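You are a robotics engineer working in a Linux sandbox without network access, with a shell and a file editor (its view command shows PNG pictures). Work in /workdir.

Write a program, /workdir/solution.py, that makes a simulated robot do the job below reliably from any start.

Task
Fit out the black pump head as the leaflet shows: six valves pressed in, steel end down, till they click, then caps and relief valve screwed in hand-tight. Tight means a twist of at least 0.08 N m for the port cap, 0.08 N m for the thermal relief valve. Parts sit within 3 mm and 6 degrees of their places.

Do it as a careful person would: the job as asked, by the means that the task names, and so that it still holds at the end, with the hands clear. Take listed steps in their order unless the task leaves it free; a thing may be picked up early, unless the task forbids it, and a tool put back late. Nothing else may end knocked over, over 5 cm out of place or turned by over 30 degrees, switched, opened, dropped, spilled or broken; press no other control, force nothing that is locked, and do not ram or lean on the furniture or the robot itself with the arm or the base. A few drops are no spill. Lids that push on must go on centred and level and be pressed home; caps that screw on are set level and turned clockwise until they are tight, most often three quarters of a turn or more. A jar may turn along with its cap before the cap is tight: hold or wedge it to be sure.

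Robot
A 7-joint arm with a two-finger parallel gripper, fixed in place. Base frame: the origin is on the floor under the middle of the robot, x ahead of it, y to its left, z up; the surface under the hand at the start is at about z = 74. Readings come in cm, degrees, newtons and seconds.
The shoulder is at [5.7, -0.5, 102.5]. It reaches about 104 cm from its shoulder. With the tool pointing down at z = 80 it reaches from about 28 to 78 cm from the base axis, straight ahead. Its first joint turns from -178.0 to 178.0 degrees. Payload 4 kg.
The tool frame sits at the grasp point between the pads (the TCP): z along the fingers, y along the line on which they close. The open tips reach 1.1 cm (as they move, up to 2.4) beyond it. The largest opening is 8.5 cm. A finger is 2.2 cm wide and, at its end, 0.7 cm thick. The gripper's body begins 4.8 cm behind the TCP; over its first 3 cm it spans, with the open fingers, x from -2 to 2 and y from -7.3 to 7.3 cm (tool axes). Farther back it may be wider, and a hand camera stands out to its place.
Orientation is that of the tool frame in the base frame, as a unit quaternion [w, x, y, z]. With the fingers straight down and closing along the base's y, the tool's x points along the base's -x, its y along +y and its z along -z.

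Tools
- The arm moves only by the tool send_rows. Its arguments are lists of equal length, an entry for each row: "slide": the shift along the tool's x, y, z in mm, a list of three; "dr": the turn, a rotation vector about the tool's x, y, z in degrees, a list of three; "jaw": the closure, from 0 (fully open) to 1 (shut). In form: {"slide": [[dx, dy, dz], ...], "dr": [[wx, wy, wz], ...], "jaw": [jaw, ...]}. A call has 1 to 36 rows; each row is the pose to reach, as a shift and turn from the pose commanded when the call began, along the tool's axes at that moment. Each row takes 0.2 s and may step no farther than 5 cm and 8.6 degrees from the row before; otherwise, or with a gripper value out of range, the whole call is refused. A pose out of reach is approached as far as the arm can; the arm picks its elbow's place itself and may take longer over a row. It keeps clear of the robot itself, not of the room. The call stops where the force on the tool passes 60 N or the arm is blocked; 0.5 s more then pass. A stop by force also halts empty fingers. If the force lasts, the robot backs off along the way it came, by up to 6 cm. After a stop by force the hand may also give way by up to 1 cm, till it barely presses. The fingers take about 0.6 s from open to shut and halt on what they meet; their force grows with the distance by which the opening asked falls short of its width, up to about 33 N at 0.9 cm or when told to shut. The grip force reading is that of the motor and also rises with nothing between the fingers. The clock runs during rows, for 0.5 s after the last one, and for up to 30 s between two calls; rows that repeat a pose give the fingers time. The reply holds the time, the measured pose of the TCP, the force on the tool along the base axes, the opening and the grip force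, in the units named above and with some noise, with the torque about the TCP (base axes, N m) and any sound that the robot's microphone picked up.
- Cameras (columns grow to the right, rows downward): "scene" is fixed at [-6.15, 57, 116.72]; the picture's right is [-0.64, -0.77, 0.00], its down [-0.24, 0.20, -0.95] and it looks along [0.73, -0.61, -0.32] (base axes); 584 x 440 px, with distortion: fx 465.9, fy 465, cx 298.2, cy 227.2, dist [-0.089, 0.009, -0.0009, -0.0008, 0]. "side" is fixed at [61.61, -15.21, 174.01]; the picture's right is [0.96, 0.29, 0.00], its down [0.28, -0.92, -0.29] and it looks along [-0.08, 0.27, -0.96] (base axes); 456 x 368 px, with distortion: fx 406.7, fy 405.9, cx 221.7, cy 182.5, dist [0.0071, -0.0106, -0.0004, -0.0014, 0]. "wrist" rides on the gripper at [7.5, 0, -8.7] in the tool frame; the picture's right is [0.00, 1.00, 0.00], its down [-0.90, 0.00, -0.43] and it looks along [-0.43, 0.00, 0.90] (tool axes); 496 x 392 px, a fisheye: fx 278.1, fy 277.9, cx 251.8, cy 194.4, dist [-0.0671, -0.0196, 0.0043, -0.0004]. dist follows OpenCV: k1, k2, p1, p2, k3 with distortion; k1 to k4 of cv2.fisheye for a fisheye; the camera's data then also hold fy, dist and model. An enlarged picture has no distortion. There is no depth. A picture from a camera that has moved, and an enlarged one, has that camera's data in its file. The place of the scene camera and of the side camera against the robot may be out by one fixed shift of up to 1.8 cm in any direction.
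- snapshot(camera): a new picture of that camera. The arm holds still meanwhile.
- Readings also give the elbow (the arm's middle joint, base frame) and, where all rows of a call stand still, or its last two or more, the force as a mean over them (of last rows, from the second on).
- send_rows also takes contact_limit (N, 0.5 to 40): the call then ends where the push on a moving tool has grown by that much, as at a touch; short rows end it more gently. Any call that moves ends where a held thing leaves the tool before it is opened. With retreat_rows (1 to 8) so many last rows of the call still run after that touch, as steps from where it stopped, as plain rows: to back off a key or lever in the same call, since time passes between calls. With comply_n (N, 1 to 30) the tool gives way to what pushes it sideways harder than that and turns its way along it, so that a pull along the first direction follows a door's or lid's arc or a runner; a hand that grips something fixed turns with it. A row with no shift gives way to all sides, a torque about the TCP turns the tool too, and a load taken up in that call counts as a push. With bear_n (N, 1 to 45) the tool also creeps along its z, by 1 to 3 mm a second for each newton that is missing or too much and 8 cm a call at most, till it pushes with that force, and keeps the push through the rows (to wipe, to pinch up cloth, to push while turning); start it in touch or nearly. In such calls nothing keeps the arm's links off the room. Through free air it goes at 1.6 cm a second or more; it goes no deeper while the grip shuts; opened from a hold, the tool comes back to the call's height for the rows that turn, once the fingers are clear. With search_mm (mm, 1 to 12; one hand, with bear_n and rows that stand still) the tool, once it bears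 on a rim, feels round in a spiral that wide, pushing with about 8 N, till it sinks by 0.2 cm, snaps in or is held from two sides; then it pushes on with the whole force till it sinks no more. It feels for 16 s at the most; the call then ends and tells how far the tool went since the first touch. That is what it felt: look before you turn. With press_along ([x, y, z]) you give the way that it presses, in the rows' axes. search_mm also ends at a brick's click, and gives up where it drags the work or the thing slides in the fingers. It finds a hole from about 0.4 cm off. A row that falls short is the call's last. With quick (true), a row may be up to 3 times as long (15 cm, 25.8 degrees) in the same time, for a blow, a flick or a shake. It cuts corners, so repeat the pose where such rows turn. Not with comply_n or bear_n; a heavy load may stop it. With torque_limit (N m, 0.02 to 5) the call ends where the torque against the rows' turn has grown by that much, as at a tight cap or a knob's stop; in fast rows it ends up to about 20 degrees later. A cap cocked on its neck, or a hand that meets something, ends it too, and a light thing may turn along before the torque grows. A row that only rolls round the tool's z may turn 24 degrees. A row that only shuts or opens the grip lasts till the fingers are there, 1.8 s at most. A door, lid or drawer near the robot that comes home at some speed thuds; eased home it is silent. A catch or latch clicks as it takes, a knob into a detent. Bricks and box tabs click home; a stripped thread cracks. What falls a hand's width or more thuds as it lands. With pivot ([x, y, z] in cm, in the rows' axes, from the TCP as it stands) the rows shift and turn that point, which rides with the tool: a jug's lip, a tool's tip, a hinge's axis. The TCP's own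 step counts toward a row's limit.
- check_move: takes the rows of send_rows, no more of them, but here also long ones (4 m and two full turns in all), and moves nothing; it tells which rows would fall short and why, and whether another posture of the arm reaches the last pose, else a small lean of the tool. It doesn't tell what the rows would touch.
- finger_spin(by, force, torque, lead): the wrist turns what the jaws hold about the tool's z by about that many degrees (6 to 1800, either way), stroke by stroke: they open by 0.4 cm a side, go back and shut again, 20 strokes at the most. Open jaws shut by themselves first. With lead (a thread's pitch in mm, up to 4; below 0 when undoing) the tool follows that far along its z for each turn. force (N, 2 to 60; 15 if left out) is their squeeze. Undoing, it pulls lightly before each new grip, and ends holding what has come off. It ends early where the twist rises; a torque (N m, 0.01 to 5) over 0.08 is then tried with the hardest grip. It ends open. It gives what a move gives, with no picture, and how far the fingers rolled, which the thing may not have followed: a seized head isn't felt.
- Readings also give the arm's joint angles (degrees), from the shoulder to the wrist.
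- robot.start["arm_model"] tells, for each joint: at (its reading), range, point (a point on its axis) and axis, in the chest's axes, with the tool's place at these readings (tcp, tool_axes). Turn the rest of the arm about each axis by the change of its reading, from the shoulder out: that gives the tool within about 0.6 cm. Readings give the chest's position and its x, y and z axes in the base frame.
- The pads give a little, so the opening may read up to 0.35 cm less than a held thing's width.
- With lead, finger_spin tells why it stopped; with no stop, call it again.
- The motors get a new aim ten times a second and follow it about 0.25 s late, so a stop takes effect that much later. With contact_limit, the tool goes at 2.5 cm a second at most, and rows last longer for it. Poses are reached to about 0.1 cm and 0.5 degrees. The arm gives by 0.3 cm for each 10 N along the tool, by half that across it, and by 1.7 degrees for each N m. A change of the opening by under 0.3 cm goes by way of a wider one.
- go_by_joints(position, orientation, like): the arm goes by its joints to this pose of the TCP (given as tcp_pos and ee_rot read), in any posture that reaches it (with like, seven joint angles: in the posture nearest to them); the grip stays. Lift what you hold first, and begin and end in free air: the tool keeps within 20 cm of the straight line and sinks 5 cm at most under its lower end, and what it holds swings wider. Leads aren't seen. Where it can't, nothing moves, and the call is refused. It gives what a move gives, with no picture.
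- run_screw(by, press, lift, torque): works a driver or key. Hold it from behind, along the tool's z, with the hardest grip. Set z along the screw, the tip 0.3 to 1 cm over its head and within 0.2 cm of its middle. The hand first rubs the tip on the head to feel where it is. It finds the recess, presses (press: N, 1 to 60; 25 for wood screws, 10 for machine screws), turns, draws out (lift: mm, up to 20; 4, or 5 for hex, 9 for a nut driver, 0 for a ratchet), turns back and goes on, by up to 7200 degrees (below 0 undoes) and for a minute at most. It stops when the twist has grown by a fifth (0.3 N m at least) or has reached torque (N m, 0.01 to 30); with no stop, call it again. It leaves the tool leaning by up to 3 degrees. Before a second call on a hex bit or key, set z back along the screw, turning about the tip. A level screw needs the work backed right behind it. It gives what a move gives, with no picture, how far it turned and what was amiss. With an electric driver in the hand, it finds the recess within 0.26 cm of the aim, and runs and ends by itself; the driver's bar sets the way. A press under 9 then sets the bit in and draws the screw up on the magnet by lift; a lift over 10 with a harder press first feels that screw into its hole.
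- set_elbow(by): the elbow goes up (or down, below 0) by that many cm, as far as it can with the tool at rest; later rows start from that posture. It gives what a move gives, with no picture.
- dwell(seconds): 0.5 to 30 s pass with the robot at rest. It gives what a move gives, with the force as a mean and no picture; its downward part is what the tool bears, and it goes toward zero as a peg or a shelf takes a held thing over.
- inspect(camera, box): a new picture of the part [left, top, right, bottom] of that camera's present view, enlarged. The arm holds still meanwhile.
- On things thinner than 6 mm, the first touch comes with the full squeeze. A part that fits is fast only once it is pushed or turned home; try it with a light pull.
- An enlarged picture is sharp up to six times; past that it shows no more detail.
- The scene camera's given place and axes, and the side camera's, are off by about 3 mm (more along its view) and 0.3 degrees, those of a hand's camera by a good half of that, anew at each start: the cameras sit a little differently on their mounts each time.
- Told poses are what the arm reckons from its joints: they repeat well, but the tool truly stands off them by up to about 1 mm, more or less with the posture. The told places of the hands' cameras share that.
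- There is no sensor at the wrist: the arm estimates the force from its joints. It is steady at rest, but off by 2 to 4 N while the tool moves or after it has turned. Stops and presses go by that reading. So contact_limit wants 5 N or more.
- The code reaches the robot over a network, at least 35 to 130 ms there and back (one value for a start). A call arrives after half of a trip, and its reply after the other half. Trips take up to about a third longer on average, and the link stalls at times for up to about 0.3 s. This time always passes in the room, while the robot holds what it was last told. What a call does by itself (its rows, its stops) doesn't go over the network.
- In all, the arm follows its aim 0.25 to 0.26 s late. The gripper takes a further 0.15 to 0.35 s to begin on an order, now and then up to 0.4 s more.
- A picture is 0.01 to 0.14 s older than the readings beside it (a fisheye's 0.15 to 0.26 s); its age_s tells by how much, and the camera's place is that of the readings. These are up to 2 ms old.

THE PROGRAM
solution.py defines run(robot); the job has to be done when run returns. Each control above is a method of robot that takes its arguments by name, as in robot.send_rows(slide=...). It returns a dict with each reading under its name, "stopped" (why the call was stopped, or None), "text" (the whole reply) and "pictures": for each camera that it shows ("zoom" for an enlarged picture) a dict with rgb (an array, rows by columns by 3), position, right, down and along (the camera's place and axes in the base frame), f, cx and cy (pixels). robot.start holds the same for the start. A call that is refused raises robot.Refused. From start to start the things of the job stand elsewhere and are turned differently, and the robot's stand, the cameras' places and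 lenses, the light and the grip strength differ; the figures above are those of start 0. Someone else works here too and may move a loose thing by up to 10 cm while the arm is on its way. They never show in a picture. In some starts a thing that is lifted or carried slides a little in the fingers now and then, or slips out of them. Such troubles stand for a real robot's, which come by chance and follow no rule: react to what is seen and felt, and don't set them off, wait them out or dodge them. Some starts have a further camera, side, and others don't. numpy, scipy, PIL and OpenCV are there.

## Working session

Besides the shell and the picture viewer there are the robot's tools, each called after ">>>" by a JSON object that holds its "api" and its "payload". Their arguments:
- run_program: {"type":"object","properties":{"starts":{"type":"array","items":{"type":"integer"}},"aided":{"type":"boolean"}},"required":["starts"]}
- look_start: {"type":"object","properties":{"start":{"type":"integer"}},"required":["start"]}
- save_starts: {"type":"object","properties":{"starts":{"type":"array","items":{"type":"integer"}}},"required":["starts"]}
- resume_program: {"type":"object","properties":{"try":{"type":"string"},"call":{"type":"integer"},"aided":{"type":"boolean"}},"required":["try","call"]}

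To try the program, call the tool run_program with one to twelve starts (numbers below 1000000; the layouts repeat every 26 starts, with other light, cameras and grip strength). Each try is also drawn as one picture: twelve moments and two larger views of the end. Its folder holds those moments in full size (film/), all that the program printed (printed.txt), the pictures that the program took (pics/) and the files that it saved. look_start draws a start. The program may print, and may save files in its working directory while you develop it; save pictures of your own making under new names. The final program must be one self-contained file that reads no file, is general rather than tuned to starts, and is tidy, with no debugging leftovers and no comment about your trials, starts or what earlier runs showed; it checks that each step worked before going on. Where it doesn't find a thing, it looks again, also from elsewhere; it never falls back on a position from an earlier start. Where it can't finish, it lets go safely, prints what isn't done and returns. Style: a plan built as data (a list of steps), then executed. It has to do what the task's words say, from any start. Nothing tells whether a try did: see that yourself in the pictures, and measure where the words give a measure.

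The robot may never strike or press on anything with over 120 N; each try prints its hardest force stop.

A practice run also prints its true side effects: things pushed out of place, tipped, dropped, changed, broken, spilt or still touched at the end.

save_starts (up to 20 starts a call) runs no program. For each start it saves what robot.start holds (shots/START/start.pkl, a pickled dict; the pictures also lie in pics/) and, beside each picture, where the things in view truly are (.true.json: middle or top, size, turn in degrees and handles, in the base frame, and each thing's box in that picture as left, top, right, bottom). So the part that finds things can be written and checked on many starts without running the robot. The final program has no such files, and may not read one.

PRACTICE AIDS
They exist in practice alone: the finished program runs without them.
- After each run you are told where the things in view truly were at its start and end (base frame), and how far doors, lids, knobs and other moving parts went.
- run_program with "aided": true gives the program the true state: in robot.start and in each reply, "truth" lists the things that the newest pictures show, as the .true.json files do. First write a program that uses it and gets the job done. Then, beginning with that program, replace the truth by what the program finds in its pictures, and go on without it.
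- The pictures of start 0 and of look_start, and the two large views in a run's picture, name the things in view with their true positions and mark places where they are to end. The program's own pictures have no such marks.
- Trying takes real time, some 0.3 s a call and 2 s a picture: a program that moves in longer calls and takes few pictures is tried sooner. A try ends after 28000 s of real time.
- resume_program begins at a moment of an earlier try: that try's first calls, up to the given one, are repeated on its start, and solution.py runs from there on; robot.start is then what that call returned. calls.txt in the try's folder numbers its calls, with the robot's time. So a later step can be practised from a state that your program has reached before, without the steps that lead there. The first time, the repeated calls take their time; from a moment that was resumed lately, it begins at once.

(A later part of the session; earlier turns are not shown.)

```bash
cd /workdir && cat src/b_shape.py; cat dev.py src/z_dev.py; cat drop.py
```

```text
# ---------------------------------------------------------------- finding the parts

PALE, BRASS, BLACK, PLAIN = range(4)


class Shape:
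    """A turned part. Each rim of its profile is (height, radius, bevel of a hexagon or 0, stuff up to the next)."""

    def __init__(self, profile, sides=48):
        z, r, bevel, stuff = np.array(profile, float).T
        self.height = z[-1]
        self.z, self.r = z - self.height / 2, r
        self.hexagon = bool(bevel.any())
        angles = np.arange(sides) * 360 / sides
        out = r[:, None] * np.where(bevel[:, None], 1 / np.cos(np.radians(wrap(angles, 60))), 1)
        self.radius = out.max()
        rims = np.dstack([out[..., None] * heading(angles), self.z[:, None] + bevel[:, None] * (out - r[:, None])])
        self.rims, self.chords = (rims + np.roll(rims, -1, 1)) / 2, np.roll(rims, -1, 1) - rims
        rows = [(i, (k + 0.5) / n, n) for i in range(len(z) - 1)
                for n in [int(np.hypot(z[i + 1] - z[i], r[i + 1] - r[i]) / 0.15) + 1] for k in range(n)]
        self.band, share, count = (np.array(column) for column in zip(*rows))
        self.slants = (rims[self.band + 1] - rims[self.band]) / count[:, None, None]
        self.skin = rims[self.band] + self.slants * (share * count)[:, None, None]
        self.normals = np.cross(np.roll(self.skin, -1, 1) - self.skin, self.slants + np.roll(self.slants, -1, 1)) / 2
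        self.stuff = stuff[self.band].astype(int)

    def visible(self, points, eye):
        toward = unit(eye - points)
        way = points[:, None] + toward[:, None] * np.geomspace(0.06, 4, 14)[:, None]
        inside = np.hypot(way[..., 0], way[..., 1]) < np.interp(way[..., 2], self.z, self.r, 0, 0) - 0.02
        return ~inside.any(1)

    def aspect(self, eye):
        """What shows from `eye`: edge points with their strokes, and skin points with their areas and stuffs."""
        facing = np.sum(self.normals * unit(eye - self.skin), -1)
        front = facing > 0
        shown = np.zeros(self.rims.shape[:2], bool)
        for side in (0, 1):
            np.logical_or.at(shown, self.band + side, front)
        limb = front != np.roll(front, 1, 1)
        points, strokes = np.r_[self.rims[shown], self.skin[limb]], np.r_[self.chords[shown], self.slants[limb]]
        keep = self.visible(points, eye)
        front[:, 1::2] = False
        front[front] = self.visible(self.skin[front], eye)
        return points[keep], strokes[keep], self.skin[front], facing[front], self.stuff[np.nonzero(front)[0]]


SHAPES = {
    'valve': Shape([(0, 0.49, 0, PALE), (0, 0.88, 0, PLAIN), (0.06, 0.95, 0, PLAIN), (0.55, 0.95, 0, PLAIN),
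                    (0.6, 0.84, 0, PALE), (0.85, 0.84, 0, PLAIN), (2.02, 0.84, 0, PALE), (2.24, 0.84, 0, PALE),
                    (2.4, 0.7, 0, PALE), (2.4, 0.19, 0, PALE)]),
    'cap': Shape([(0, 1.0, 0, BRASS), (0, 1.2, 0, BRASS), (0.12, 1.3, 0, BRASS), (0.66, 1.29, 0, BLACK),
                  (0.85, 1.29, 0, BRASS), (0.85, 1.52, 0, BRASS), (0.97, 1.52, 0, BRASS), (0.97, 1.35, 0.53, BRASS),
                  (2.2, 1.35, -0.53, BRASS), (2.2, 0.645, 0, BRASS)]),
    'relief': Shape([(0, 0.01, 0, BRASS), (0, 0.7, 0, BRASS), (0.11, 0.8, 0, BRASS), (0.92, 0.8, 0, BRASS),
                     (0.92, 1.1, 0.53, BRASS), (1.73, 1.1, -0.53, BRASS), (1.73, 0.75, 0, BRASS),
                     (2.85, 0.75, 0, BLACK), (3.13, 0.85, 0, BLACK), (4.12, 0.85, 0, BLACK), (4.3, 0.66, 0, BLACK),
                     (4.3, 0.01, 0, BLACK)]),
    # Oil seals and ceramic plungers are no parts of the job, but they look much like valves.
    'seal': Shape([(0, 0.53, 0, PLAIN), (0, 1.2, 0, PLAIN), (0.9, 1.2, 0, PLAIN), (0.9, 0.83, 0, PLAIN),
                   (0.9, 0.74, 0, PLAIN), (0.9, 0.53, 0, PLAIN)]),
    'plunger': Shape([(0, 0.42, 0, PLAIN), (0, 0.8, 0, PLAIN), (3.0, 0.8, 0, PLAIN), (3.0, 0.42, 0, PLAIN)]),
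}


class Clues:
    """A picture's edges, as doubled directions, and how much each pixel looks like each stuff."""

    def __init__(self, view, wood):
        self.view = view
        smooth = cv2.GaussianBlur(view.rgb.astype(np.float32), (0, 0), 1.2)
        light = np.log(smooth + 50)
        slopes = cv2.Sobel(light, -1, 1, 0) / 8 + 1j * cv2.Sobel(light, -1, 0, 1) / 8
        slope = np.take_along_axis(slopes, np.abs(slopes).argmax(-1)[..., None], -1)[..., 0]
        size = np.abs(slope)
        ridge = cv2.Canny(*(np.int16(part * 2e4) for part in (slope.real, slope.imag)), 1, 1, L2gradient=True) > 0
        floor = 0.003 + 1.5 * np.percentile(size, 30)
        edge = ridge * np.clip(size / floor - 1, 0, 1) * (slope / (size + 1e-9)) ** 2
        self.thin = np.dstack([edge.real, edge.imag]).astype(np.float32)
        red, green, blue = np.moveaxis(np.log(smooth + 10) - wood, -1, 0)
        black = np.clip(-2 * red - 1.4, 0, 1)
        brass = np.clip(5 * (green - blue) - 0.5, 0, 1) * (1 - black)
        pale = np.clip(10 * (green - red) - 0.4, 0, 1) * (1 - brass) * (1 - black)
        glare = view.rgb[..., 1] > 248
        self.stuffs = np.dstack([np.maximum(pale, 0.6 * glare), np.maximum(brass, 0.6 * glare), black,
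                                 np.full_like(black, 0.5)]).astype(np.float32)
        self.blurred = {}

    def scale(self, point):
        return self.view.picture['f'] / ((point - self.view.eye) @ self.view.axes[:, 2])

    def edges(self, blur, point):
        """The edges widened by about `blur` cm at the distance of `point`."""
        pixels = max(1.0, round(2 * blur * self.scale(point)) / 2)
        if pixels not in self.blurred:
            wide = cv2.GaussianBlur(self.thin, (0, 0), pixels) * 2.5 * pixels
            self.blurred[pixels] = wide / np.maximum(1, np.linalg.norm(wide, axis=-1, keepdims=True) ** 0.7)
        return self.blurred[pixels]


def pick_pixels(image, pixels):
    return np.stack([map_coordinates(layer, pixels[:, ::-1].T, order=1) for layer in np.moveaxis(image, -1, 0)], -1)


def sketch(shape, centre, rot, view, clear=None):
    """The edges and skin of a part as they should show in a view."""
    points, strokes, skin, areas, stuffs = shape.aspect((view.eye - centre) @ rot)
    if clear is not None:
        keep = clear(centre + points @ rot.T)
        points, strokes = points[keep], strokes[keep]
    pixels = view.project(centre + points @ rot.T)
    along = (view.project(centre + (points + strokes) @ rot.T) - pixels) @ [1, 1j]
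    doubled = -along ** 2 / (np.abs(along) + 1e-9) / np.abs(along).sum()
    return points, pixels, np.c_[doubled.real, doubled.imag], view.project(centre + skin @ rot.T), \
        np.eye(4)[stuffs] * areas[:, None] / areas.sum()


def agreement(shape, centre, rot, clues, clear=None):
    """How well edges and colours agree with a pose, each from 0 to about 1."""
    out = []
    for clue in clues:
        _, pixels, doubled, skin, stuffs = sketch(shape, centre, rot, clue.view, clear)
        out.append([np.sum(pick_pixels(clue.edges(0.025, centre), pixels) * doubled),
                    np.sum(pick_pixels(clue.stuffs, skin) * stuffs)])
    return np.mean(out, 0)


def scan(shape, rots, places, clues, cell=0.06):
    """For each orientation, the best of `places`: a list of (score, centre, rot)."""
    middle = places.mean(0)
    prepared = []
    for clue in clues:
        shrink = 1 / (cell * clue.scale(middle))
        layers = np.dstack([clue.edges(0.07, middle), 0.5 * clue.stuffs])
        layers = cv2.warpAffine(layers, np.diag([shrink, shrink, 1])[:2],
                                tuple(int(n * shrink) for n in layers.shape[1::-1]))
        size = [next_fast_len(n + 40, True) for n in layers.shape[:2]]
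        shifts = np.round((clue.view.project(places) - clue.view.project(middle)) * shrink).astype(int)
        prepared.append((clue.view, shrink, size, rfft2(np.moveaxis(layers, -1, 0), size), shifts))
    found = []
    for rot in rots:
        total = 0
        for view, shrink, size, spectrum, shifts in prepared:
            _, pixels, doubled, skin, stuffs = sketch(shape, middle, rot, view)
            stamp = np.zeros((*size, 6), np.float32)
            for at, layers, weights in ((pixels, stamp[..., :2], doubled), (skin, stamp[..., 2:], stuffs)):
                at = np.round(at * shrink).astype(int)
                np.add.at(layers, (at[:, 1] % size[0], at[:, 0] % size[1]), weights)
            match = irfft2(np.sum(spectrum * rfft2(np.moveaxis(stamp, -1, 0)).conj(), 0), size)
            total = total + match[shifts[:, 1] % size[0], shifts[:, 0] % size[1]]
        found.append((total.max() / len(clues), places[total.argmax()], rot))
    return sorted(found, key=lambda f: -f[0])


def polish(shape, centre, rot, clues, freedoms, clear=None, blurs=(0.07, 0.035, 0.018)):
    """Slide and turn a pose along `freedoms` (rows of shift and turn) till the edges agree best."""
    for blur in blurs:
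        drawn = [(clue.view, clue.edges(blur, centre), *sketch(shape, centre, rot, clue.view, clear)[:3:2])
                 for clue in clues]

        def posed(x):
            step = blur * x @ freedoms
            return centre + step[:3], Rotation.from_rotvec(step[3:]).as_matrix() @ rot

        def misfit(x):
            c, r = posed(x)
            return 0.001 * x @ x - np.mean([np.sum(pick_pixels(edges, view.project(c + points @ r.T)) * doubled)
                                            for view, edges, points, doubled in drawn])

        centre, rot = posed(minimize(misfit, np.zeros(len(freedoms)), method='L-BFGS-B',
                                     options={'eps': 0.02, 'maxiter': 12, 'ftol': 1e-4}).x)
    return centre, rot


import pickle, time, builtins
_LOG = open('log.txt', 'w')
def log(*a):
    builtins.print(*a, file=_LOG, flush=True)
def _short(s):
    return (s or '').replace('the force on the tool changed by as much as was asked', 'CONTACT').replace("; the commanded pose now lies on the row's line, as far along it as the tool got", '').replace('; the commanded pose is now the measured one', ';meas')
class Spy:
    """Logs every call."""
    def __init__(s, robot):
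        s._r = robot; s.start = robot.start; s.Refused = robot.Refused; s.truth = robot.start.get('truth'); s.n = 0; s.pics = []; s.last = robot.start; s.tag = ''; s.calls = []
    def __getattr__(s, name):
        f = getattr(s._r, name)
        def call(**k):
            r = f(**k); s.n += 1
            if r.get('truth') is not None: s.truth = r['truth']
            if 'tcp_pos' in r:
                s.last = r
                extra = [l for l in r['text'].split('\n') if not l.startswith(('t:', 'tcp_pos', 'ee_rot', 'force:', 'wrist_t', 'gripper_w', 'grip_f', 'elbow', 'chest', 'joint', 'mean force', 'stopped'))]
                o = {a: b for a, b in k.items() if a not in ('slide', 'dr', 'jaw', 'position', 'orientation', 'like')}
                log(f"  #{s.n} {name}{o or ''} t={r['t']} p={r['tcp_pos']} F={r['force']} w={r['gripper_width']} g={r['grip_force']} q={[round(x) for x in r['joint angles']]}", _short(r['stopped']), extra or '')
                s.calls.append(dict(n=s.n, name=name, tag=s.tag, **{a: b for a, b in r.items() if a != 'pictures'}))
            elif name == 'check_move':
                log(f"  #{s.n} check", r)
            for c, p in (r.get('pictures') or {}).items():
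                s.pics.append(dict(n=s.n, tag=s.tag, cam=k.get('camera'), pic=p, truth=r.get('truth'), tcp=s.last['tcp_pos'], rot=s.last['ee_rot'], width=s.last['gripper_width']))
            return r
        return call
    def save(s):
        pickle.dump(s.pics, open('pics.pkl', 'wb')); pickle.dump(s.calls, open('calls.pkl', 'wb'))



# ================================================================ development wrapper
import functools, traceback
_run = run
_depth = [0]
def _fmt(v):
    if isinstance(v, Thing):
        return f"<{v.kind} {np.round(v.centre, 2).tolist()} tilt {np.degrees(np.arccos(np.clip(v.rot[2, 2], -1, 1))):.0f} az {azimuth(v.rot[:, 2]):.0f} x {azimuth(v.rot[:, 0]):.0f}>"
    if isinstance(v, np.ndarray): return str(np.round(v, 2).tolist()) if v.size < 10 else 'arr'
    if isinstance(v, (float, np.floating)): return f'{v:.2f}'
    if isinstance(v, Step): return f'{v.kind} {v.port}'
    if isinstance(v, (list, tuple)): return '(' + ','.join(_fmt(x) for x in v[:8]) + ')'
    if isinstance(v, (Clues, View, dict)) or callable(v): return '.'
    return str(v)
def _near(spy, c):
    T = spy.truth or []
    if not T: return ''
    t = min(T, key=lambda t: np.linalg.norm(np.subtract(t['centre'], c)))
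    return f"T:{t['name'][:11]} {t['centre']} tilt {t['tilt']} yaw {t['yaw']}"
def _trace(cls, name, spy):
    f = getattr(cls, name)
    @functools.wraps(f)
    def g(self, *a, **k):
        if name == 'fit': log('==', _fmt(a[0])); spy.step = _fmt(a[0])
        old = spy.tag; spy.tag = f'{getattr(spy, "step", "")}/{name}'
        if name not in ('recognise', 'changes', 'read', 'standing_grip', 'turning_grip', 'free_place', 'locate'): log('>', name, _fmt(a))
        try: r = f(self, *a, **k)
        except Exception as e:
            log('!', name, repr(e)); raise
        finally: spy.tag = old
        x = ''
        if name == 'recognise': x = _fmt(a[1]) + ' ' + _near(spy, r.centre if r else a[1]) + ' ' + ' '.join(sorted(_AG, key=lambda a: a[1:])[::-1][:6]); _AG.clear()
        if name == 'measure_grip': x = _fmt(self.held.centre) + _fmt(self.held.rot[:, 2]) + _near(spy, self.arm.at) + ' ' + ' '.join(_AG); _AG.clear()
        if name in ('set_in', 'press', 'screw', 'put_down', 'feel'): x = _near(spy, self.arm.at - UP)
        if name == 'measure_head' and r: log('HEAD', self.bench.head.tolist(), self.arm.mount.tolist(), self.bench.rim)
        if name == 'survey': x = ' '.join(f'{t.kind}{np.round(t.centre[:2], 1).tolist()}' for t in self.bench.things); spy.maps.append((self.bench.votes > 0, self.bench.inland.astype('f2'), self.bench.wood))
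        if r is not None or x: log('<', name, _fmt(r), x)
        return r
    setattr(cls, name, g)
_AG = []
_agreement = agreement
def agreement(shape, *a, **k):
    r = _agreement(shape, *a, **k)
    _AG.append([n for n, s in SHAPES.items() if s is shape][0][0] + '%.2f/%.2f' % tuple(r))
    return r
def print(*a):
    log('PRINT', *a); builtins.print(*a)
def run(robot):
    spy = Spy(robot); spy.maps = []; spy.step = ''
    for n in [n for n, f in vars(Job).items() if callable(f) and n not in ('__init__', 'clues', 'room', 'identify', 'in_hand', 'check_grip', 'look_at', 'let_go', 'reach')]: _trace(Job, n, spy)
    _trace(Bench, 'recognise', spy); _trace(Bench, 'changes', spy)
    try: _run(spy)
    except Exception: log(traceback.format_exc()); raise
    finally:
        spy.save(); pickle.dump(spy.maps, open('maps.pkl', 'wb'))


# ================================================================ practice only: let parts fall on purpose
_set_in = Job.set_in
_done = set()
def _dropping_set_in(self, port):
    arm, bench, kind = self.arm, self.bench, self.held.kind
    rng = np.random.default_rng([int(abs(bench.head[0]) * 1000), port, len(kind)])
    if (kind, port) in _done or rng.random() > DROP_SHARE[kind]:
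        return _set_in(self, port)
    _done.add((kind, port))
    place = bench.ports[port]
    yaw = arm.bearing(place) + wrap(bench.head[2] + 45 - arm.bearing(place), 90)
    share = rng.uniform(*DROP_RANGE)
    goal = at_height(place[:2] + (arm.at[:2] - place[:2]) * max(0, 1 - share), bench.rim)
    if rng.random() < 0.55: goal = at_height(place[:2] + rng.normal(0, 0.7, 2), bench.rim); share = 9
    level = bench.rim + 2.6 + arm.at[2] - bench.z
    arm.move(at_height(arm.tip, level))
    arm.move(at_height(goal + (arm.at - goal) * (0.15 if share < 9 else 0.0), level), yaw)
    log('DROP', kind, port, round(share, 2), np.round(goal, 1), 'gap', round(float(bench.head_gap(at_height(goal, bench.z))), 1))
    arm.move(at_height(goal, level), width=arm.width + 1.0, step=0.6)
    arm.move(width=0)
    return _set_in(self, port)
Job.set_in = _dropping_set_in
DROP_SHARE = {'valve': 0.45, 'cap': 0.35, 'relief': 0.9}
DROP_RANGE = (0.25, 0.8)
```

>>> {"api": "run_program", "payload": {"starts": [64,65,66,67], "aided": true}}

```text
start 64: the program ran to its end; ended at 888 s after 472 calls; force stops 0; side effects: none; picture: runs/016_start64/film.png
truly, at the start (base frame, cm): check valve middle [45.1, -30.0, 75.2], turned 45.0 degrees; check valve middle [34.6, -12.5, 75.2], turned -76.0 degrees; check valve middle [38.6, -15.1, 75.2], turned 57.0 degrees; check valve middle [45.7, -38.7, 75.2], turned -80.0 degrees; check valve middle [70.6, -26.7, 75.2], turned 55.0 degrees; check valve middle [44.5, -22.3, 75.2], turned 95.0 degrees; port cap middle [40.6, -36.7, 75.1], turned 147.0 degrees; port cap middle [52.0, -41.3, 75.1], turned 156.0 degrees; port cap middle [39.1, -21.0, 75.1], turned -155.0 degrees; port cap middle [68.7, -38.3, 75.1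], turned -140.0 degrees; port cap middle [69.4, -32.2, 75.1], turned 32.0 degrees; port cap middle [38.9, -44.9, 75.1], turned 137.0 degrees; thermal relief valve middle [59.4, -10.6, 76.1], turned -165.0 degrees
truly, at the end (base frame, cm): check valve middle [71.6, -13.1, 74.9], turned -34.0 degrees; check valve middle [34.6, -12.5, 75.2], turned -76.0 degrees; check valve middle [38.6, -15.1, 75.2], turned 57.0 degrees; check valve middle [45.7, -38.7, 75.2], turned -80.0 degrees; check valve middle [70.6, -26.7, 75.2], turned 55.0 degrees; check valve middle [59.8, -39.8, 75.2], turned 79.0 degrees; port cap middle [40.6, -36.7, 75.1], turned 147.0 degrees; port cap middle [52.0, -41.3, 75.1], turned 156.0 degrees; port cap middle [60.1, -20.0, 75.9], turned -175.0 degrees; port cap middle [68.7, -38.3, 75.1], turned -140.0 degrees; port cap middle [69.4, -32.2, 75.1], turned 32.0 degrees; port cap middle [38.9, -44.9, 75.1], turned 137.0 degrees; thermal relief valve middle [53.5, -10.8, 75.1], turned 180.0 degrees; valve leaflet middle [88.8, -24.9, 87.3], turned -79.0 degrees; ceramic plunger middle [59.2, -51.7, 75.5], turned 95.0 degrees; oil seal middle [52.5, -52.1, 74.4], turned 95.0 degrees
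truly, parts that move: light switch rocker turns from -7 (shut) to 7 (open) degrees: 7 at the start, 7 to 7 on the way, 7 at the end
FAILED valve 2 the valve could not be fitted
FAILED cap 1 the port cap could not be fitted
FAILED relief 1 the thermal relief valve could not be fitted

start 65: the program ran to its end; ended at 1732 s after 1005 calls; force stops 0; side effects: none; picture: runs/016_start65/film.png
truly, at the start (base frame, cm): check valve middle [44.0, 15.8, 75.2], turned 10.0 degrees; check valve middle [67.9, 37.4, 75.2], turned -110.0 degrees; check valve middle [72.5, 26.3, 75.2], turned 116.0 degrees; check valve middle [37.0, 19.4, 75.2], turned -105.0 degrees; check valve middle [50.7, 15.9, 75.2], turned -170.0 degrees; check valve middle [51.7, 42.5, 75.2], turned 97.0 degrees; port cap middle [75.9, 31.4, 75.1], turned 80.0 degrees; port cap middle [53.0, 4.2, 75.1], turned -138.0 degrees; port cap middle [49.3, 36.2, 75.1], turned 34.0 degrees; port cap middle [55.9, 12.6, 75.1], turned 134.0 degrees; port cap middle [67.4, 6.2, 75.1], turned -156.0 degrees; port cap middle [71.5, 12.2, 75.1], turned 83.0 degrees; thermal relief valve middle [76.5, 18.6, 76.1], turned -69.0 degrees; oil seal middle [77.5, 3.8, 74.4], turned 140.0 degrees; oil seal middle [81.6, -0.3, 74.4], turned -177.0 degrees; ceramic plunger middle [82.0, 8.8, 75.5], turned 140.0 degrees
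truly, at the end (base frame, cm): check valve middle [49.3, 33.1, 74.9], turned -119.0 degrees; check valve middle [48.7, 10.6, 75.2], turned -60.0 degrees; check valve middle [60.6, 2.4, 75.2], turned -166.0 degrees; check valve middle [37.0, 19.4, 75.2], turned -105.0 degrees; check valve middle [43.1, 17.4, 74.9], turned 128.0 degrees; check valve middle [51.7, 42.5, 75.2], turned 97.0 degrees; port cap middle [75.9, 31.4, 75.1], turned 80.0 degrees; port cap middle [53.0, 4.2, 75.1], turned -138.0 degrees; port cap middle [49.3, 36.2, 75.1], turned 34.0 degrees; port cap middle [70.6, 30.6, 75.3], turned -119.0 degrees; port cap middle [67.4, 6.2, 75.1], turned -156.0 degrees; port cap middle [71.5, 12.2, 75.1], turned 83.0 degrees; thermal relief valve middle [69.2, 28.4, 75.1], turned 32.0 degrees; valve leaflet middle [80.6, 47.5, 87.3], turned -44.0 degrees; ceramic plunger middle [82.0, 8.8, 75.5], turned 140.0 degrees; plunger nut middle [86.5, 12.8, 74.6], turned 140.0 degrees
valve at port 1: the fingers met something on the way down; trying again
valve at port 1: the fingers met something on the way down; trying again
valve at port 1: the fingers met something on the way down; trying again
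valve at port 1: the fingers met something on the way down; trying again
FAILED valve 4 the valve could not be fitted
FAILED cap 1 the port cap could not be fitted
FAILED relief 1 the thermal relief valve could not be fitted

start 66: the program ran to its end; ended at 1429 s after 883 calls; force stops 0; side effects: none; picture: runs/016_start66/film.png
truly, at the start (base frame, cm): check valve middle [69.1, -5.2, 75.2], turned 18.0 degrees; check valve middle [46.1, -17.6, 75.2], turned -56.0 degrees; check valve middle [57.0, -36.7, 75.2], turned -107.0 degrees; check valve middle [62.8, -4.3, 75.2], turned 85.0 degrees; check valve middle [70.2, 1.5, 75.2], turned -50.0 degrees; check valve middle [72.2, -10.6, 75.2], turned 95.0 degrees; port cap middle [40.7, -41.9, 75.1], turned -172.0 degrees; port cap middle [62.0, -36.0, 75.1], turned -4.0 degrees; port cap middle [67.8, -33.3, 75.1], turned -92.0 degrees; port cap middle [73.6, -15.9, 75.1], turned -63.0 degrees; port cap middle [48.8, -31.3, 75.1], turned -150.0 degrees; port cap middle [75.0, -23.5, 75.1], turned 166.0 degrees; thermal relief valve middle [40.6, -20.2, 76.1], turned 28.0 degrees
truly, at the end (base frame, cm): check valve middle [69.1, -5.2, 75.2], turned 18.0 degrees; check valve middle [43.0, -35.0, 75.2], turned -154.0 degrees; check valve middle [57.0, -36.7, 75.2], turned -107.0 degrees; check valve middle [69.2, -16.6, 74.9], turned 174.0 degrees; check valve middle [70.2, 1.5, 75.2], turned -50.0 degrees; check valve middle [72.2, -10.6, 75.2], turned 95.0 degrees; port cap middle [40.7, -41.9, 75.1], turned -172.0 degrees; port cap middle [62.0, -36.0, 75.1], turned -4.0 degrees; port cap middle [67.9, -33.3, 75.1], turned -91.0 degrees; port cap middle [46.9, -53.1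, 75.1], turned 2.0 degrees; port cap middle [53.0, -39.1, 75.1], turned 110.0 degrees; port cap middle [46.7, -19.3, 75.1], turned -110.0 degrees; thermal relief valve middle [65.1, -32.2, 75.1], turned -39.0 degrees; ceramic plunger middle [64.2, -46.7, 75.5], turned 95.0 degrees; oil seal middle [57.5, -47.1, 74.4], turned 95.0 degrees; plunger nut middle [70.2, -47.1, 74.6], turned 95.0 degrees
valve at port 1: the fingers shut on nothing; trying again
FAILED valve 2 the valve could not be fitted
port cap at port 1: the part slipped out of the fingers; trying again
port cap at port 1: the part slipped out of the fingers; trying again
FAILED relief 1 the thermal relief valve could not be fitted

start 67: the program ran to its end; ended at 1899 s after 1134 calls; force stops 0; side effects: none; picture: runs/016_start67/film.png
truly, at the start (base frame, cm): check valve middle [70.8, -23.6, 75.2], turned -68.0 degrees; check valve middle [72.2, -1.1, 75.2], turned -73.0 degrees; check valve middle [52.6, -36.3, 75.2], turned -93.0 degrees; check valve middle [66.2, 3.1, 75.2], turned -179.0 degrees; check valve middle [44.3, -13.1, 75.2], turned -88.0 degrees; check valve middle [42.2, -19.1, 75.2], turned 160.0 degrees; port cap middle [58.9, -5.1, 75.1], turned 19.0 degrees; port cap middle [65.6, -9.8, 75.1], turned 128.0 degrees; port cap middle [55.5, 1.1, 75.1], turned -28.0 degrees; port cap middle [58.2, -39.2, 75.1], turned -64.0 degrees; port cap middle [37.9, -43.5, 75.1], turned -89.0 degrees; port cap middle [35.3, -23.1, 75.1], turned -91.0 degrees; thermal relief valve middle [57.8, -32.4, 76.1], turned 100.0 degrees
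truly, at the end (base frame, cm): check valve middle [70.8, -23.6, 75.2], turned -68.0 degrees; check valve middle [72.2, -1.1, 75.2], turned -73.0 degrees; check valve middle [41.8, -22.9, 75.2], turned -56.0 degrees; check valve middle [66.2, 3.1, 75.2], turned -179.0 degrees; check valve middle [41.7, -56.9, 75.2], turned 113.0 degrees; check valve middle [43.9, -34.9, 75.2], turned -95.0 degrees; port cap middle [47.9, -32.8, 75.1], turned 147.0 degrees; port cap middle [60.2, -22.8, 75.9], turned 61.0 degrees; port cap middle [55.5, 1.1, 75.1], turned -28.0 degrees; port cap middle [58.2, -39.2, 75.1], turned -64.0 degrees; port cap middle [37.9, -43.5, 75.1], turned -89.0 degrees; port cap middle [35.3, -23.1, 75.1], turned -91.0 degrees; thermal relief valve middle [60.7, -21.9, 79.2], turned 101.0 degrees; oil seal middle [52.5, -47.1, 74.4], turned 95.0 degrees; oil seal middle [52.5, -52.9, 74.4], turned 138.0 degrees; ceramic plunger middle [59.2, -46.7, 75.5], turned 95.0 degrees
truly, parts that move: light switch rocker turns from -7 (shut) to 7 (open) degrees: 7 at the start, 7 to 7 on the way, 7 at the end
valve at port 1: the fingers met something on the way down; trying again
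valve at port 1: the fingers met something on the way down; trying again
valve at port 1: the part slipped out of the fingers; trying again
valve at port 1: the fingers shut on nothing; trying again
port cap at port 1: the part slipped out of the fingers; trying again
FAILED cap 3 the port cap could not be fitted
FAILED relief 1 no thermal relief valve was found
```

```bash
cd /workdir && for s in 64 65; do echo == $s; grep -E "DROP|RECOVERED|PRINT|drag|> turn_over|< turning|! " runs/016_start$s/log.txt | cut -c1-170 | head -70; done
```

```text
== 64
DROP valve [-6.6  6. ] [ 59.8 -17.3  77.9]
! fit _Dropped()
> turn_over (<valve [62.32, -19.45, 76.04] tilt 0 az 138 x -0>)
< turning_grip ([62.23, -19.53, 75.76],44.69,-10,-10.02) 
DROP valve [-8.9  4. ] [ 57.8 -15.   77.9]
! fit _Dropped()
RECOVERED valve 1
> turn_over (<valve [57.75, -12.56, 74.93] tilt 94 az 90 x -55>)
> drag (<valve [57.75, -12.56, 74.93] tilt 94 az 90 x -55>)
> turn_over (<valve [57.69, -12.55, 74.85] tilt 95 az 90 x -72>)
> drag (<valve [57.69, -12.55, 74.85] tilt 95 az 90 x -72>)
> turn_over (<valve [57.7, -12.53, 74.87] tilt 95 az 90 x -29>)
> drag (<valve [57.7, -12.53, 74.87] tilt 95 az 90 x -29>)
> turn_over (<valve [57.7, -12.52, 74.87] tilt 95 az 90 x -87>)
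> drag (<valve [57.7, -12.52, 74.87] tilt 95 az 90 x -87>)
> turn_over (<valve [57.72, -12.52, 74.93] tilt 95 az 89 x -88>)
> drag (<valve [57.72, -12.52, 74.93] tilt 95 az 89 x -88>)
> turn_over (<valve [57.72, -12.51, 74.88] tilt 95 az 90 x -93>)
> drag (<valve [57.72, -12.51, 74.88] tilt 95 az 90 x -93>)
> turn_over (<valve [57.72, -12.52, 74.87] tilt 95 az 90 x -82>)
> drag (<valve [57.72, -12.52, 74.87] tilt 95 az 90 x -82>)
! fit DeadEnd('the valve could not be fitted')
PRINT FAILED valve 2 the valve could not be fitted
DROP cap [-4.   6.8] [ 60.6 -19.8  77.9]
! fit _Dropped()
> turn_over (<cap [60.57, -19.73, 75.89] tilt 0 az -173 x -112>)
> drag (<cap [60.57, -19.73, 75.89] tilt 0 az -173 x -112>)
> turn_over (<cap [60.28, -19.71, 75.92] tilt 0 az 139 x 7>)
> drag (<cap [60.28, -19.71, 75.92] tilt 0 az 139 x 7>)
> turn_over (<cap [60.15, -19.7, 75.93] tilt 0 az -132 x -110>)
> drag (<cap [60.15, -19.7, 75.93] tilt 0 az -132 x -110>)
> turn_over (<cap [60.11, -19.66, 75.89] tilt 0 az -51 x 67>)
> drag (<cap [60.11, -19.66, 75.89] tilt 0 az -51 x 67>)
> turn_over (<cap [60.27, -19.54, 75.85] tilt 1 az 156 x -125>)
> drag (<cap [60.27, -19.54, 75.85] tilt 1 az 156 x -125>)
> turn_over (<cap [60.06, -19.85, 75.95] tilt 0 az 70 x 177>)
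> drag (<cap [60.06, -19.85, 75.95] tilt 0 az 70 x 177>)
> turn_over (<cap [60.09, -19.82, 75.89] tilt 0 az -76 x 7>)
> drag (<cap [60.09, -19.82, 75.89] tilt 0 az -76 x 7>)
! fit DeadEnd('the port cap could not be fitted')
PRINT FAILED cap 1 the port cap could not be fitted
DROP relief [-9.5  3.1] [ 56.9 -14.3  77.9]
! fit _Dropped()
> turn_over (<relief [55.1, -11.32, 75.03] tilt 94 az 69 x -101>)
> drag (<relief [55.1, -11.32, 75.03] tilt 94 az 69 x -101>)
> turn_over (<relief [53.47, -10.68, 75.03] tilt 95 az 89 x -89>)
> drag (<relief [53.47, -10.68, 75.03] tilt 95 az 89 x -89>)
> turn_over (<relief [53.48, -10.67, 75.05] tilt 95 az 89 x -92>)
> drag (<relief [53.48, -10.67, 75.05] tilt 95 az 89 x -92>)
> turn_over (<relief [53.47, -10.66, 75.02] tilt 95 az 89 x -103>)
> drag (<relief [53.47, -10.66, 75.02] tilt 95 az 89 x -103>)
> turn_over (<relief [53.49, -10.67, 75.06] tilt 95 az 89 x -92>)
> drag (<relief [53.49, -10.67, 75.06] tilt 95 az 89 x -92>)
> turn_over (<relief [53.5, -10.66, 75.05] tilt 94 az 89 x -98>)
> drag (<relief [53.5, -10.66, 75.05] tilt 94 az 89 x -98>)
> turn_over (<relief [53.48, -10.67, 75.07] tilt 95 az 90 x -91>)
> drag (<relief [53.48, -10.67, 75.07] tilt 95 az 90 x -91>)
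! fit DeadEnd('the thermal relief valve could not be fitted')
PRINT FAILED relief 1 the thermal relief valve could not be fitted
== 65
DROP valve [-5.4 -6.7] [50.  23.5 78. ]
! fit _Dropped()
DROP valve [-2.8 -6.8] [51.8 21.7 78. ]
! fit _Dropped()
RECOVERED valve 1
> turn_over (<valve [46.45, 23.13, 74.96] tilt 94 az -18 x 128>)
< turning_grip ([46.89, 22.99, 74.3],-17.68,5,9.14) 
> turn_over (<valve [62.72, -1.67, 74.94] tilt 94 az 89 x -81>)
< turning_grip ([62.72, -1.67, 74.83],88.85,-35,59.34) 
DROP valve [ 8.4 -6.9] [59.6 13.6 78. ]
! fit _Dropped()
RECOVERED valve 2
> turn_over (<valve [61.6, 9.18, 74.97] tilt 94 az -120 x 18>)
< turning_grip ([61.7, 9.36, 75.15],59.96,60,-34.14) 
! grip Trouble('the fingers met something on the way down')
! take Trouble('the fingers met something on the way down')
PRINT valve at port 1: the fingers met something on the way down; trying again
! grip Trouble('the fingers met something on the way down')
! take Trouble('the fingers met something on the way down')
PRINT valve at port 1: the fingers met something on the way down; trying again
! grip Trouble('the fingers met something on the way down')
! take Trouble('the fingers met something on the way down')
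PRINT valve at port 1: the fingers met something on the way down; trying again
! grip Trouble('the fingers met something on the way down')
! take Trouble('the fingers met something on the way down')
PRINT valve at port 1: the fingers met something on the way down; trying again
DROP valve [-8.6 -3.2] [50.3 28.3 78. ]
! fit _Dropped()
RECOVERED valve 3
> turn_over (<valve [50.36, 28.16, 76.04] tilt 0 az -45 x 1>)
> drag (<valve [50.36, 28.16, 76.04] tilt 0 az -45 x 1>)
> turn_over (<valve [49.79, 33.41, 74.96] tilt 94 az 154 x -23>)
> drag (<valve [49.79, 33.41, 74.96] tilt 94 az 154 x -23>)
> turn_over (<valve [49.66, 33.19, 74.91] tilt 94 az 153 x -19>)
> drag (<valve [49.66, 33.19, 74.91] tilt 94 az 153 x -19>)
> turn_over (<valve [49.67, 33.21, 74.92] tilt 94 az 153 x -17>)
> drag (<valve [49.67, 33.21, 74.92] tilt 94 az 153 x -17>)
> turn_over (<valve [49.65, 33.19, 74.95] tilt 94 az 153 x 33>)
> drag (<valve [49.65, 33.19, 74.95] tilt 94 az 153 x 33>)
> turn_over (<valve [49.34, 32.89, 74.97] tilt 95 az 149 x -12>)
> drag (<valve [49.34, 32.89, 74.97] tilt 95 az 149 x -12>)
> turn_over (<valve [49.34, 32.89, 74.93] tilt 95 az 149 x -2>)
> drag (<valve [49.34, 32.89, 74.93] tilt 95 az 149 x -2>)
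! fit DeadEnd('the valve could not be fitted')
PRINT FAILED valve 4 the valve could not be fitted
DROP cap [3.7 7.1] [66.2 26.8 78. ]
! fit _Dropped()
> turn_over (<cap [66.39, 26.75, 75.99] tilt 0 az -40 x 49>)
> drag (<cap [66.39, 26.75, 75.99] tilt 0 az -40 x 49>)
> turn_over (<cap [66.35, 26.65, 75.92] tilt 0 az -20 x 108>)
> drag (<cap [66.35, 26.65, 75.92] tilt 0 az -20 x 108>)
> turn_over (<cap [65.57, 26.51, 75.94] tilt 0 az -140 x -78>)
> drag (<cap [65.57, 26.51, 75.94] tilt 0 az -140 x -78>)
> turn_over (<cap [65.38, 26.41, 75.98] tilt 0 az 99 x 43>)
> drag (<cap [65.38, 26.41, 75.98] tilt 0 az 99 x 43>)
> turn_over (<cap [65.39, 26.56, 75.97] tilt 1 az -108 x 108>)
> drag (<cap [65.39, 26.56, 75.97] tilt 1 az -108 x 108>)
> turn_over (<cap [65.2, 26.63, 75.97] tilt 0 az 18 x 47>)
> drag (<cap [65.2, 26.63, 75.97] tilt 0 az 18 x 47>)
> turn_over (<cap [67.71, 25.85, 76.25] tilt 90 az -28 x -130>)
> drag (<cap [67.71, 25.85, 76.25] tilt 90 az -28 x -130>)
! fit DeadEnd('the port cap could not be fitted')
PRINT FAILED cap 1 the port cap could not be fitted
DROP relief [6.6 7. ] [68.2 24.7 78. ]
! fit _Dropped()
> turn_over (<relief [68.12, 27.81, 75.67] tilt 113 az 101 x -87>)
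> drag (<relief [68.12, 27.81, 75.67] tilt 113 az 101 x -87>)
> turn_over (<relief [69.27, 28.07, 75.17] tilt 98 az 129 x -134>)
> drag (<relief [69.27, 28.07, 75.17] tilt 98 az 129 x -134>)
> turn_over (<relief [69.31, 28.22, 75.1] tilt 95 az 133 x -57>)
```

```bash
cd /workdir && grep -n "> drag" runs/016_start64/log.txt | head -20; awk '/> drag/{c++} c==1||c==8||c==9' runs/016_start64/log.txt | cut -c1-230 | grep -v inspect | head -60; grep HEAD runs/016_start64/log.txt
```

```text
185:> drag (<valve [57.75, -12.56, 74.93] tilt 94 az 90 x -55>)
198:> drag (<valve [57.69, -12.55, 74.85] tilt 95 az 90 x -72>)
211:> drag (<valve [57.7, -12.53, 74.87] tilt 95 az 90 x -29>)
224:> drag (<valve [57.7, -12.52, 74.87] tilt 95 az 90 x -87>)
237:> drag (<valve [57.72, -12.52, 74.93] tilt 95 az 89 x -88>)
250:> drag (<valve [57.72, -12.51, 74.88] tilt 95 az 90 x -93>)
263:> drag (<valve [57.72, -12.52, 74.87] tilt 95 az 90 x -82>)
336:> drag (<cap [60.57, -19.73, 75.89] tilt 0 az -173 x -112>)
349:> drag (<cap [60.28, -19.71, 75.92] tilt 0 az 139 x 7>)
362:> drag (<cap [60.15, -19.7, 75.93] tilt 0 az -132 x -110>)
375:> drag (<cap [60.11, -19.66, 75.89] tilt 0 az -51 x 67>)
388:> drag (<cap [60.27, -19.54, 75.85] tilt 1 az 156 x -125>)
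401:> drag (<cap [60.06, -19.85, 75.95] tilt 0 az 70 x 177>)
414:> drag (<cap [60.09, -19.82, 75.89] tilt 0 az -76 x 7>)
489:> drag (<relief [55.1, -11.32, 75.03] tilt 94 az 69 x -101>)
502:> drag (<relief [53.47, -10.68, 75.03] tilt 95 az 89 x -89>)
515:> drag (<relief [53.48, -10.67, 75.05] tilt 95 az 89 x -92>)
528:> drag (<relief [53.47, -10.66, 75.02] tilt 95 az 89 x -103>)
541:> drag (<relief [53.49, -10.67, 75.06] tilt 95 az 89 x -92>)
554:> drag (<relief [53.5, -10.66, 75.05] tilt 94 az 89 x -98>)
> drag (<valve [57.75, -12.56, 74.93] tilt 94 az 90 x -55>)
  #159 send_rows t=212.3 p=[57.36, -12.36, 79.39] F=[0.2, 0.7, -0.4] w=0.0 g=26.5 q=[-15, 46, -2, 88, 2, 46, 44]  
  #160 send_rows{'contact_limit': 5} t=214.5 p=[57.4, -12.38, 78.09] F=[0.5, 0.4, 2.4] w=0.0 g=26.8 q=[-15, 47, -2, 88, 2, 45, 44] stopped in row 8: CONTACT; the commanded pose now lies on the row's line, as far along as the tool 
  #161 send_rows t=216.9 p=[55.17, -11.04, 78.03] F=[0.2, 0.3, 0.9] w=0.0 g=26.7 q=[-14, 44, -2, 94, 2, 41, 43]  
  #162 send_rows t=218.1 p=[55.07, -11.03, 80.98] F=[-0.5, 1.2, 1.1] w=0.0 g=26.0 q=[-14, 42, -2, 93, 2, 45, 43]  
< locate <valve [56.17, -11.65, 74.93] tilt 94 az 90 x -55> 
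> examine (<valve [56.17, -11.65, 74.93] tilt 94 az 90 x -55>)
  #163 send_rows t=220.2 p=[56.16, -11.69, 86.81] F=[-0.9, 1.3, 0.7] w=8.51 g=0.0 q=[-19, 38, -9, 87, 7, 55, 65]  
  #165 send_rows t=223.3 p=[56.11, -11.65, 86.78] F=[-1.2, 0.3, -0.2] w=8.51 g=0.1 q=[-8, 38, 9, 88, -7, 55, 6]  
  #167 send_rows t=226.4 p=[56.11, -11.64, 86.77] F=[0.9, 1.1, 1.5] w=8.51 g=0.1 q=[3, 40, 28, 88, -20, 58, -54]  
< recognise <valve [57.69, -12.55, 74.85] tilt 95 az 90 x -72> [56.17, -11.65, 75.04] T:check valve [57.7, -12.7, 74.9] tilt 95 yaw -5.0 v0.65/0.54 v0.65/0.54 v0.65/0.54 v0.33/0.57 v0.30/0.62 v0.30/0.60
< locate <valve [57.69, -12.55, 74.85] tilt 95 az 90 x -72> 
> turn_over (<valve [57.69, -12.55, 74.85] tilt 95 az 90 x -72>)
> drag (<cap [60.57, -19.73, 75.89] tilt 0 az -173 x -112>)
  #279 send_rows t=449.8 p=[60.91, -19.72, 80.32] F=[-0.7, 0.5, 0.2] w=0.0 g=26.4 q=[-10, 51, 19, 74, -18, 57, 27]  
  #280 send_rows{'contact_limit': 5} t=451.9 p=[60.86, -19.71, 79.42] F=[-0.8, -0.3, 1.1] w=0.0 g=23.1 q=[-10, 52, 19, 75, -18, 56, 27] stopped in row 8: CONTACT; the commanded pose now lies on the row's line, as far along as the 
  #281 send_rows t=454.3 p=[63.54, -19.8, 79.48] F=[1.9, -1.4, 3.0] w=0.0 g=26.6 q=[-10, 55, 19, 68, -18, 60, 26]  
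  #282 send_rows t=455.5 p=[63.53, -19.77, 82.29] F=[0.0, -0.1, -1.1] w=0.0 g=26.4 q=[-10, 53, 19, 67, -17, 63, 25]  
< locate <cap [62.39, -19.73, 75.89] tilt 0 az -173 x -112> 
> examine (<cap [62.39, -19.73, 75.89] tilt 0 az -173 x -112>)
  #283 send_rows t=458.5 p=[62.48, -19.75, 86.81] F=[1.2, 0.3, 0.7] w=8.51 g=0.1 q=[-16, 48, 6, 67, -4, 65, 73]  
  #285 send_rows t=461.6 p=[62.42, -19.76, 86.8] F=[0.5, 0.3, -0.9] w=8.51 g=0.0 q=[-8, 49, 23, 67, -18, 67, 12]  
  #287 send_rows t=464.7 p=[62.42, -19.73, 86.81] F=[2.0, -0.7, 0.7] w=8.51 g=0.1 q=[-1, 52, 40, 68, -32, 71, -50]  
< recognise <cap [60.28, -19.71, 75.92] tilt 0 az 139 x 7> [62.39, -19.73, 76.04] T:port cap [60.2, -19.8, 75.9] tilt 0 yaw -173.0 c0.64/0.71 c0.64/0.71 c0.64/0.71 c0.64/0.71 c0.34/0.68 c0.29/0.61
< locate <cap [60.28, -19.71, 75.92] tilt 0 az 139 x 7> 
> turn_over (<cap [60.28, -19.71, 75.92] tilt 0 az 139 x 7>)
> drag (<cap [60.28, -19.71, 75.92] tilt 0 az 139 x 7>)
  #289 send_rows t=478.2 p=[60.7, -19.76, 80.33] F=[0.6, 0.5, 1.3] w=0.0 g=24.1 q=[-10, 51, 19, 75, -17, 56, 27]  
  #290 send_rows{'contact_limit': 5} t=480.4 p=[60.79, -19.77, 79.39] F=[-0.1, -1.3, 0.4] w=0.0 g=23.1 q=[-10, 52, 18, 75, -17, 55, 27] stopped in row 8: CONTACT; the commanded pose now lies on the row's line, as far along as the 
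  #291 send_rows t=482.8 p=[63.38, -19.74, 79.39] F=[0.8, -0.8, 1.6] w=0.0 g=23.7 q=[-10, 55, 18, 69, -17, 59, 25]  
  #292 send_rows t=484.0 p=[63.26, -19.73, 82.28] F=[0.6, 0.0, -1.8] w=0.0 g=23.6 q=[-10, 52, 19, 68, -17, 62, 25]  
< locate <cap [62.1, -19.71, 75.92] tilt 0 az 139 x 7> 
> examine (<cap [62.1, -19.71, 75.92] tilt 0 az 139 x 7>)
  #293 send_rows t=487.0 p=[61.98, -19.76, 86.77] F=[-0.3, -0.1, -0.7] w=8.51 g=0.1 q=[-17, 47, 5, 68, -4, 64, 73]  
  #295 send_rows t=490.1 p=[62.05, -19.67, 86.78] F=[0.0, 1.4, -0.3] w=8.51 g=0.0 q=[-9, 48, 22, 69, -18, 66, 12]  
  #297 send_rows t=493.2 p=[61.88, -8.75, 86.8] F=[0.2, -0.3, -0.4] w=8.51 g=0.0 q=[12, 48, 40, 77, -31, 66, -58]  
< recognise <cap [60.15, -19.7, 75.93] tilt 0 az -132 x -110> [62.1, -19.71, 76.04] T:port cap [60.1, -19.8, 75.9] tilt 0 yaw -170.0 c0.75/0.52 c0.75/0.52 c0.75/0.52 c0.75/0.52 c0.30/0.52 c0.28/0.52
< locate <cap [60.15, -19.7, 75.93] tilt 0 az -132 x -110> 
> turn_over (<cap [60.15, -19.7, 75.93] tilt 0 az -132 x -110>)
HEAD [53.84733036836972, -23.826059813272405, 270.01369784653804] [0.15520644509091874, -0.036647991860424264, 0.361554891313208, 5.775218313722583e-05, -0.0003191862946200071, -0.0004082891431007807] 79.8400093947859
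```

```bash
cd /workdir && for s in 66 67; do echo == $s; grep -E "DROP|RECOVERED|PRINT|> drag|< turning|! " runs/016_start$s/log.txt | grep -v _Dropped | cut -c1-150 | head -70; done
```

```text
== 66
DROP valve [ 7.5 -6.2] [ 52.8 -26.6  78. ]
< turning_grip ([51.2, -26.74, 74.31],-2.79,5,0.89) 
! grip Trouble('the fingers shut on nothing')
! turn_over Trouble('the fingers shut on nothing')
PRINT valve at port 1: the fingers shut on nothing; trying again
< turning_grip ([49.43, -21.58, 74.31],-26.61,5,1.05) 
> drag (<valve [49.73, -21.74, 75.0] tilt 94 az 153 x 24>)
< turning_grip ([49.35, -21.54, 74.21],-26.16,0,-4.91) 
< turning_grip ([42.97, -29.22, 75.16],51.61,60,-34.70) 
DROP valve [-4.4  6.5] [ 65.5 -14.7  78. ]
RECOVERED valve 1
> drag (<valve [64.84, -15.88, 75.87] tilt 94 az -107 x -6>)
> drag (<valve [66.08, -16.13, 75.8] tilt 94 az -96 x 89>)
> drag (<valve [66.48, -16.23, 75.74] tilt 93 az -92 x 49>)
> drag (<valve [66.92, -16.19, 75.75] tilt 94 az -89 x 85>)
> drag (<valve [67.28, -16.12, 75.68] tilt 93 az -87 x 112>)
> drag (<valve [69.62, -15.38, 74.98] tilt 94 az -91 x 62>)
> drag (<valve [69.48, -15.98, 74.93] tilt 94 az -89 x 122>)
! fit DeadEnd('the valve could not be fitted')
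PRINT FAILED valve 2 the valve could not be fitted
DROP cap [ 9.7 -3.3] [ 55.6 -28.8  78. ]
> drag (<cap [54.43, -35.57, 75.35] tilt 91 az 85 x -164>)
> drag (<cap [54.43, -35.55, 75.41] tilt 90 az 86 x -139>)
> drag (<cap [54.45, -35.55, 75.42] tilt 90 az 85 x -55>)
< turning_grip ([52.77, -35.23, 74.7],-79.51,10,9.37) 
< turning_grip ([50.89, -39.44, 74.8],-131.16,-30,59.96) 
! carry Trouble('the part slipped out of the fingers')
PRINT port cap at port 1: the part slipped out of the fingers; trying again
DROP cap [7.3 6.7] [ 65.6 -26.4  78. ]
RECOVERED cap 1
< turning_grip ([66.47, -26.61, 75.85],-28.46,0,-0.19) 
DROP cap [-5.3  7. ] [ 66.  -13.8  78. ]
RECOVERED cap 2
< turning_grip ([66.07, -13.86, 76.45],-12.89,5,4.98) 
! carry Trouble('the part slipped out of the fingers')
! put_down Trouble('the part slipped out of the fingers')
PRINT port cap at port 1: the part slipped out of the fingers; trying again
< turning_grip ([49.94, -21.3, 74.69],-23.40,10,10.47) 
< turning_grip ([47.0, -41.15, 74.88],-134.98,-35,54.95) 
RECOVERED cap 3
DROP relief [5.9 7. ] [ 65.9 -25.   78. ]
> drag (<relief [64.29, -33.03, 75.13] tilt 95 az 21 x -172>)
> drag (<relief [64.46, -33.06, 75.15] tilt 95 az 25 x -158>)
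> drag (<relief [64.63, -32.89, 75.13] tilt 95 az 29 x -153>)
> drag (<relief [64.68, -32.86, 75.13] tilt 95 az 31 x -155>)
> drag (<relief [64.77, -32.8, 75.17] tilt 94 az 32 x -145>)
> drag (<relief [64.87, -32.71, 75.06] tilt 95 az 34 x -142>)
> drag (<relief [65.01, -32.64, 75.09] tilt 95 az 38 x -140>)
! fit DeadEnd('the thermal relief valve could not be fitted')
PRINT FAILED relief 1 the thermal relief valve could not be fitted
== 67
DROP valve [-8.   4.4] [ 58.2 -10.8  77.9]
< turning_grip ([58.36, -10.63, 75.77],45.92,20,19.22) 
! grip Trouble('the fingers met something on the way down')
! turn_over Trouble('the fingers met something on the way down')
PRINT valve at port 1: the fingers met something on the way down; trying again
< turning_grip ([58.13, -10.91, 76.36],-126.02,55,55.20) 
> drag (<valve [58.2, -10.81, 76.04] tilt 0 az -110 x -81>)
< turning_grip ([57.91, -7.94, 74.82],90.33,-35,58.95) 
! grip Trouble('the fingers met something on the way down')
! turn_over Trouble('the fingers met something on the way down')
PRINT valve at port 1: the fingers met something on the way down; trying again
< turning_grip ([57.88, -7.94, 74.82],89.91,-35,59.22) 
> drag (<valve [57.88, -7.93, 74.96] tilt 94 az 90 x -77>)
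< turning_grip ([57.91, -7.92, 74.82],90.26,-35,59.92) 
! carry Trouble('the part slipped out of the fingers')
! put_down Trouble('the part slipped out of the fingers')
! turn_over Trouble('the part slipped out of the fingers')
PRINT valve at port 1: the part slipped out of the fingers; trying again
< turning_grip ([44.6, -26.14, 74.29],42.21,5,8.96) 
! grip Trouble('the fingers shut on nothing')
! turn_over Trouble('the fingers shut on nothing')
PRINT valve at port 1: the fingers shut on nothing; trying again
< turning_grip ([36.73, -31.05, 74.19],33.39,0,4.54) 
> drag (<valve [36.4, -31.27, 74.9] tilt 95 az 33 x -152>)
< turning_grip ([36.68, -30.98, 74.19],33.63,0,4.16) 
< turning_grip ([37.98, -34.6, 74.82],-114.13,-35,58.85) 
DROP valve [5.  6.7] [ 60.6 -23.8  77.9]
RECOVERED valve 1
< turning_grip ([60.55, -29.8, 74.29],-103.97,5,1.16) 
< turning_grip ([43.98, -34.62, 75.14],21.76,60,-33.74) 
DROP valve [ 8.9 -6.6] [ 47.3 -27.8  77.9]
RECOVERED valve 2
< turning_grip ([36.23, -32.38, 74.82],-52.50,-35,59.08) 
DROP valve [-1.4  9.6] [ 63.4 -17.4  77.9]
RECOVERED valve 3
< turning_grip ([76.42, -23.72, 75.03],26.96,50,54.41) 
< turning_grip ([50.01, -40.82, 74.82],47.52,-35,58.94) 
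DROP valve [-3.4 10.1] [ 63.9 -15.5  77.9]
RECOVERED valve 4
RECOVERED valve 5
DROP cap [-8.9  5.4] [59.2 -9.9 77.9]
< turning_grip ([58.66, -4.52, 74.74],13.90,-30,60.17) 
! carry Trouble('the part slipped out of the fingers')
! put_down Trouble('the part slipped out of the fingers')
! turn_over Trouble('the part slipped out of the fingers')
PRINT port cap at port 1: the part slipped out of the fingers; trying again
< turning_grip ([61.19, -0.36, 74.68],39.88,10,9.69) 
< turning_grip ([49.64, -38.95, 74.77],-132.38,-30,59.71) 
DROP cap [-7.3 -6.9] [ 46.9 -11.6  77.9]
RECOVERED cap 1
DROP cap [3.9 7. ] [ 60.8 -22.8  77.9]
RECOVERED cap 2
> drag (<cap [60.76, -22.62, 75.9] tilt 1 az -57 x 4>)
> drag (<cap [60.66, -22.53, 75.96] tilt 0 az 176 x 61>)
> drag (<cap [60.38, -22.54, 75.96] tilt 0 az -108 x -179>)
> drag (<cap [60.35, -22.46, 75.88] tilt 0 az 166 x 0>)
> drag (<cap [60.2, -22.49, 75.96] tilt 1 az 104 x 0>)
> drag (<cap [60.25, -22.54, 75.95] tilt 0 az 114 x 1>)
> drag (<cap [60.11, -22.6, 75.99] tilt 0 az 27 x 1>)
! fit DeadEnd('the port cap could not be fitted')
PRINT FAILED cap 3 the port cap could not be fitted
DROP relief [3.1 6.7] [ 60.5 -21.9  77.9]
! locate DeadEnd('no thermal relief valve was found')
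! fit DeadEnd('no thermal relief valve was found')
PRINT FAILED relief 1 no thermal relief valve was found
```

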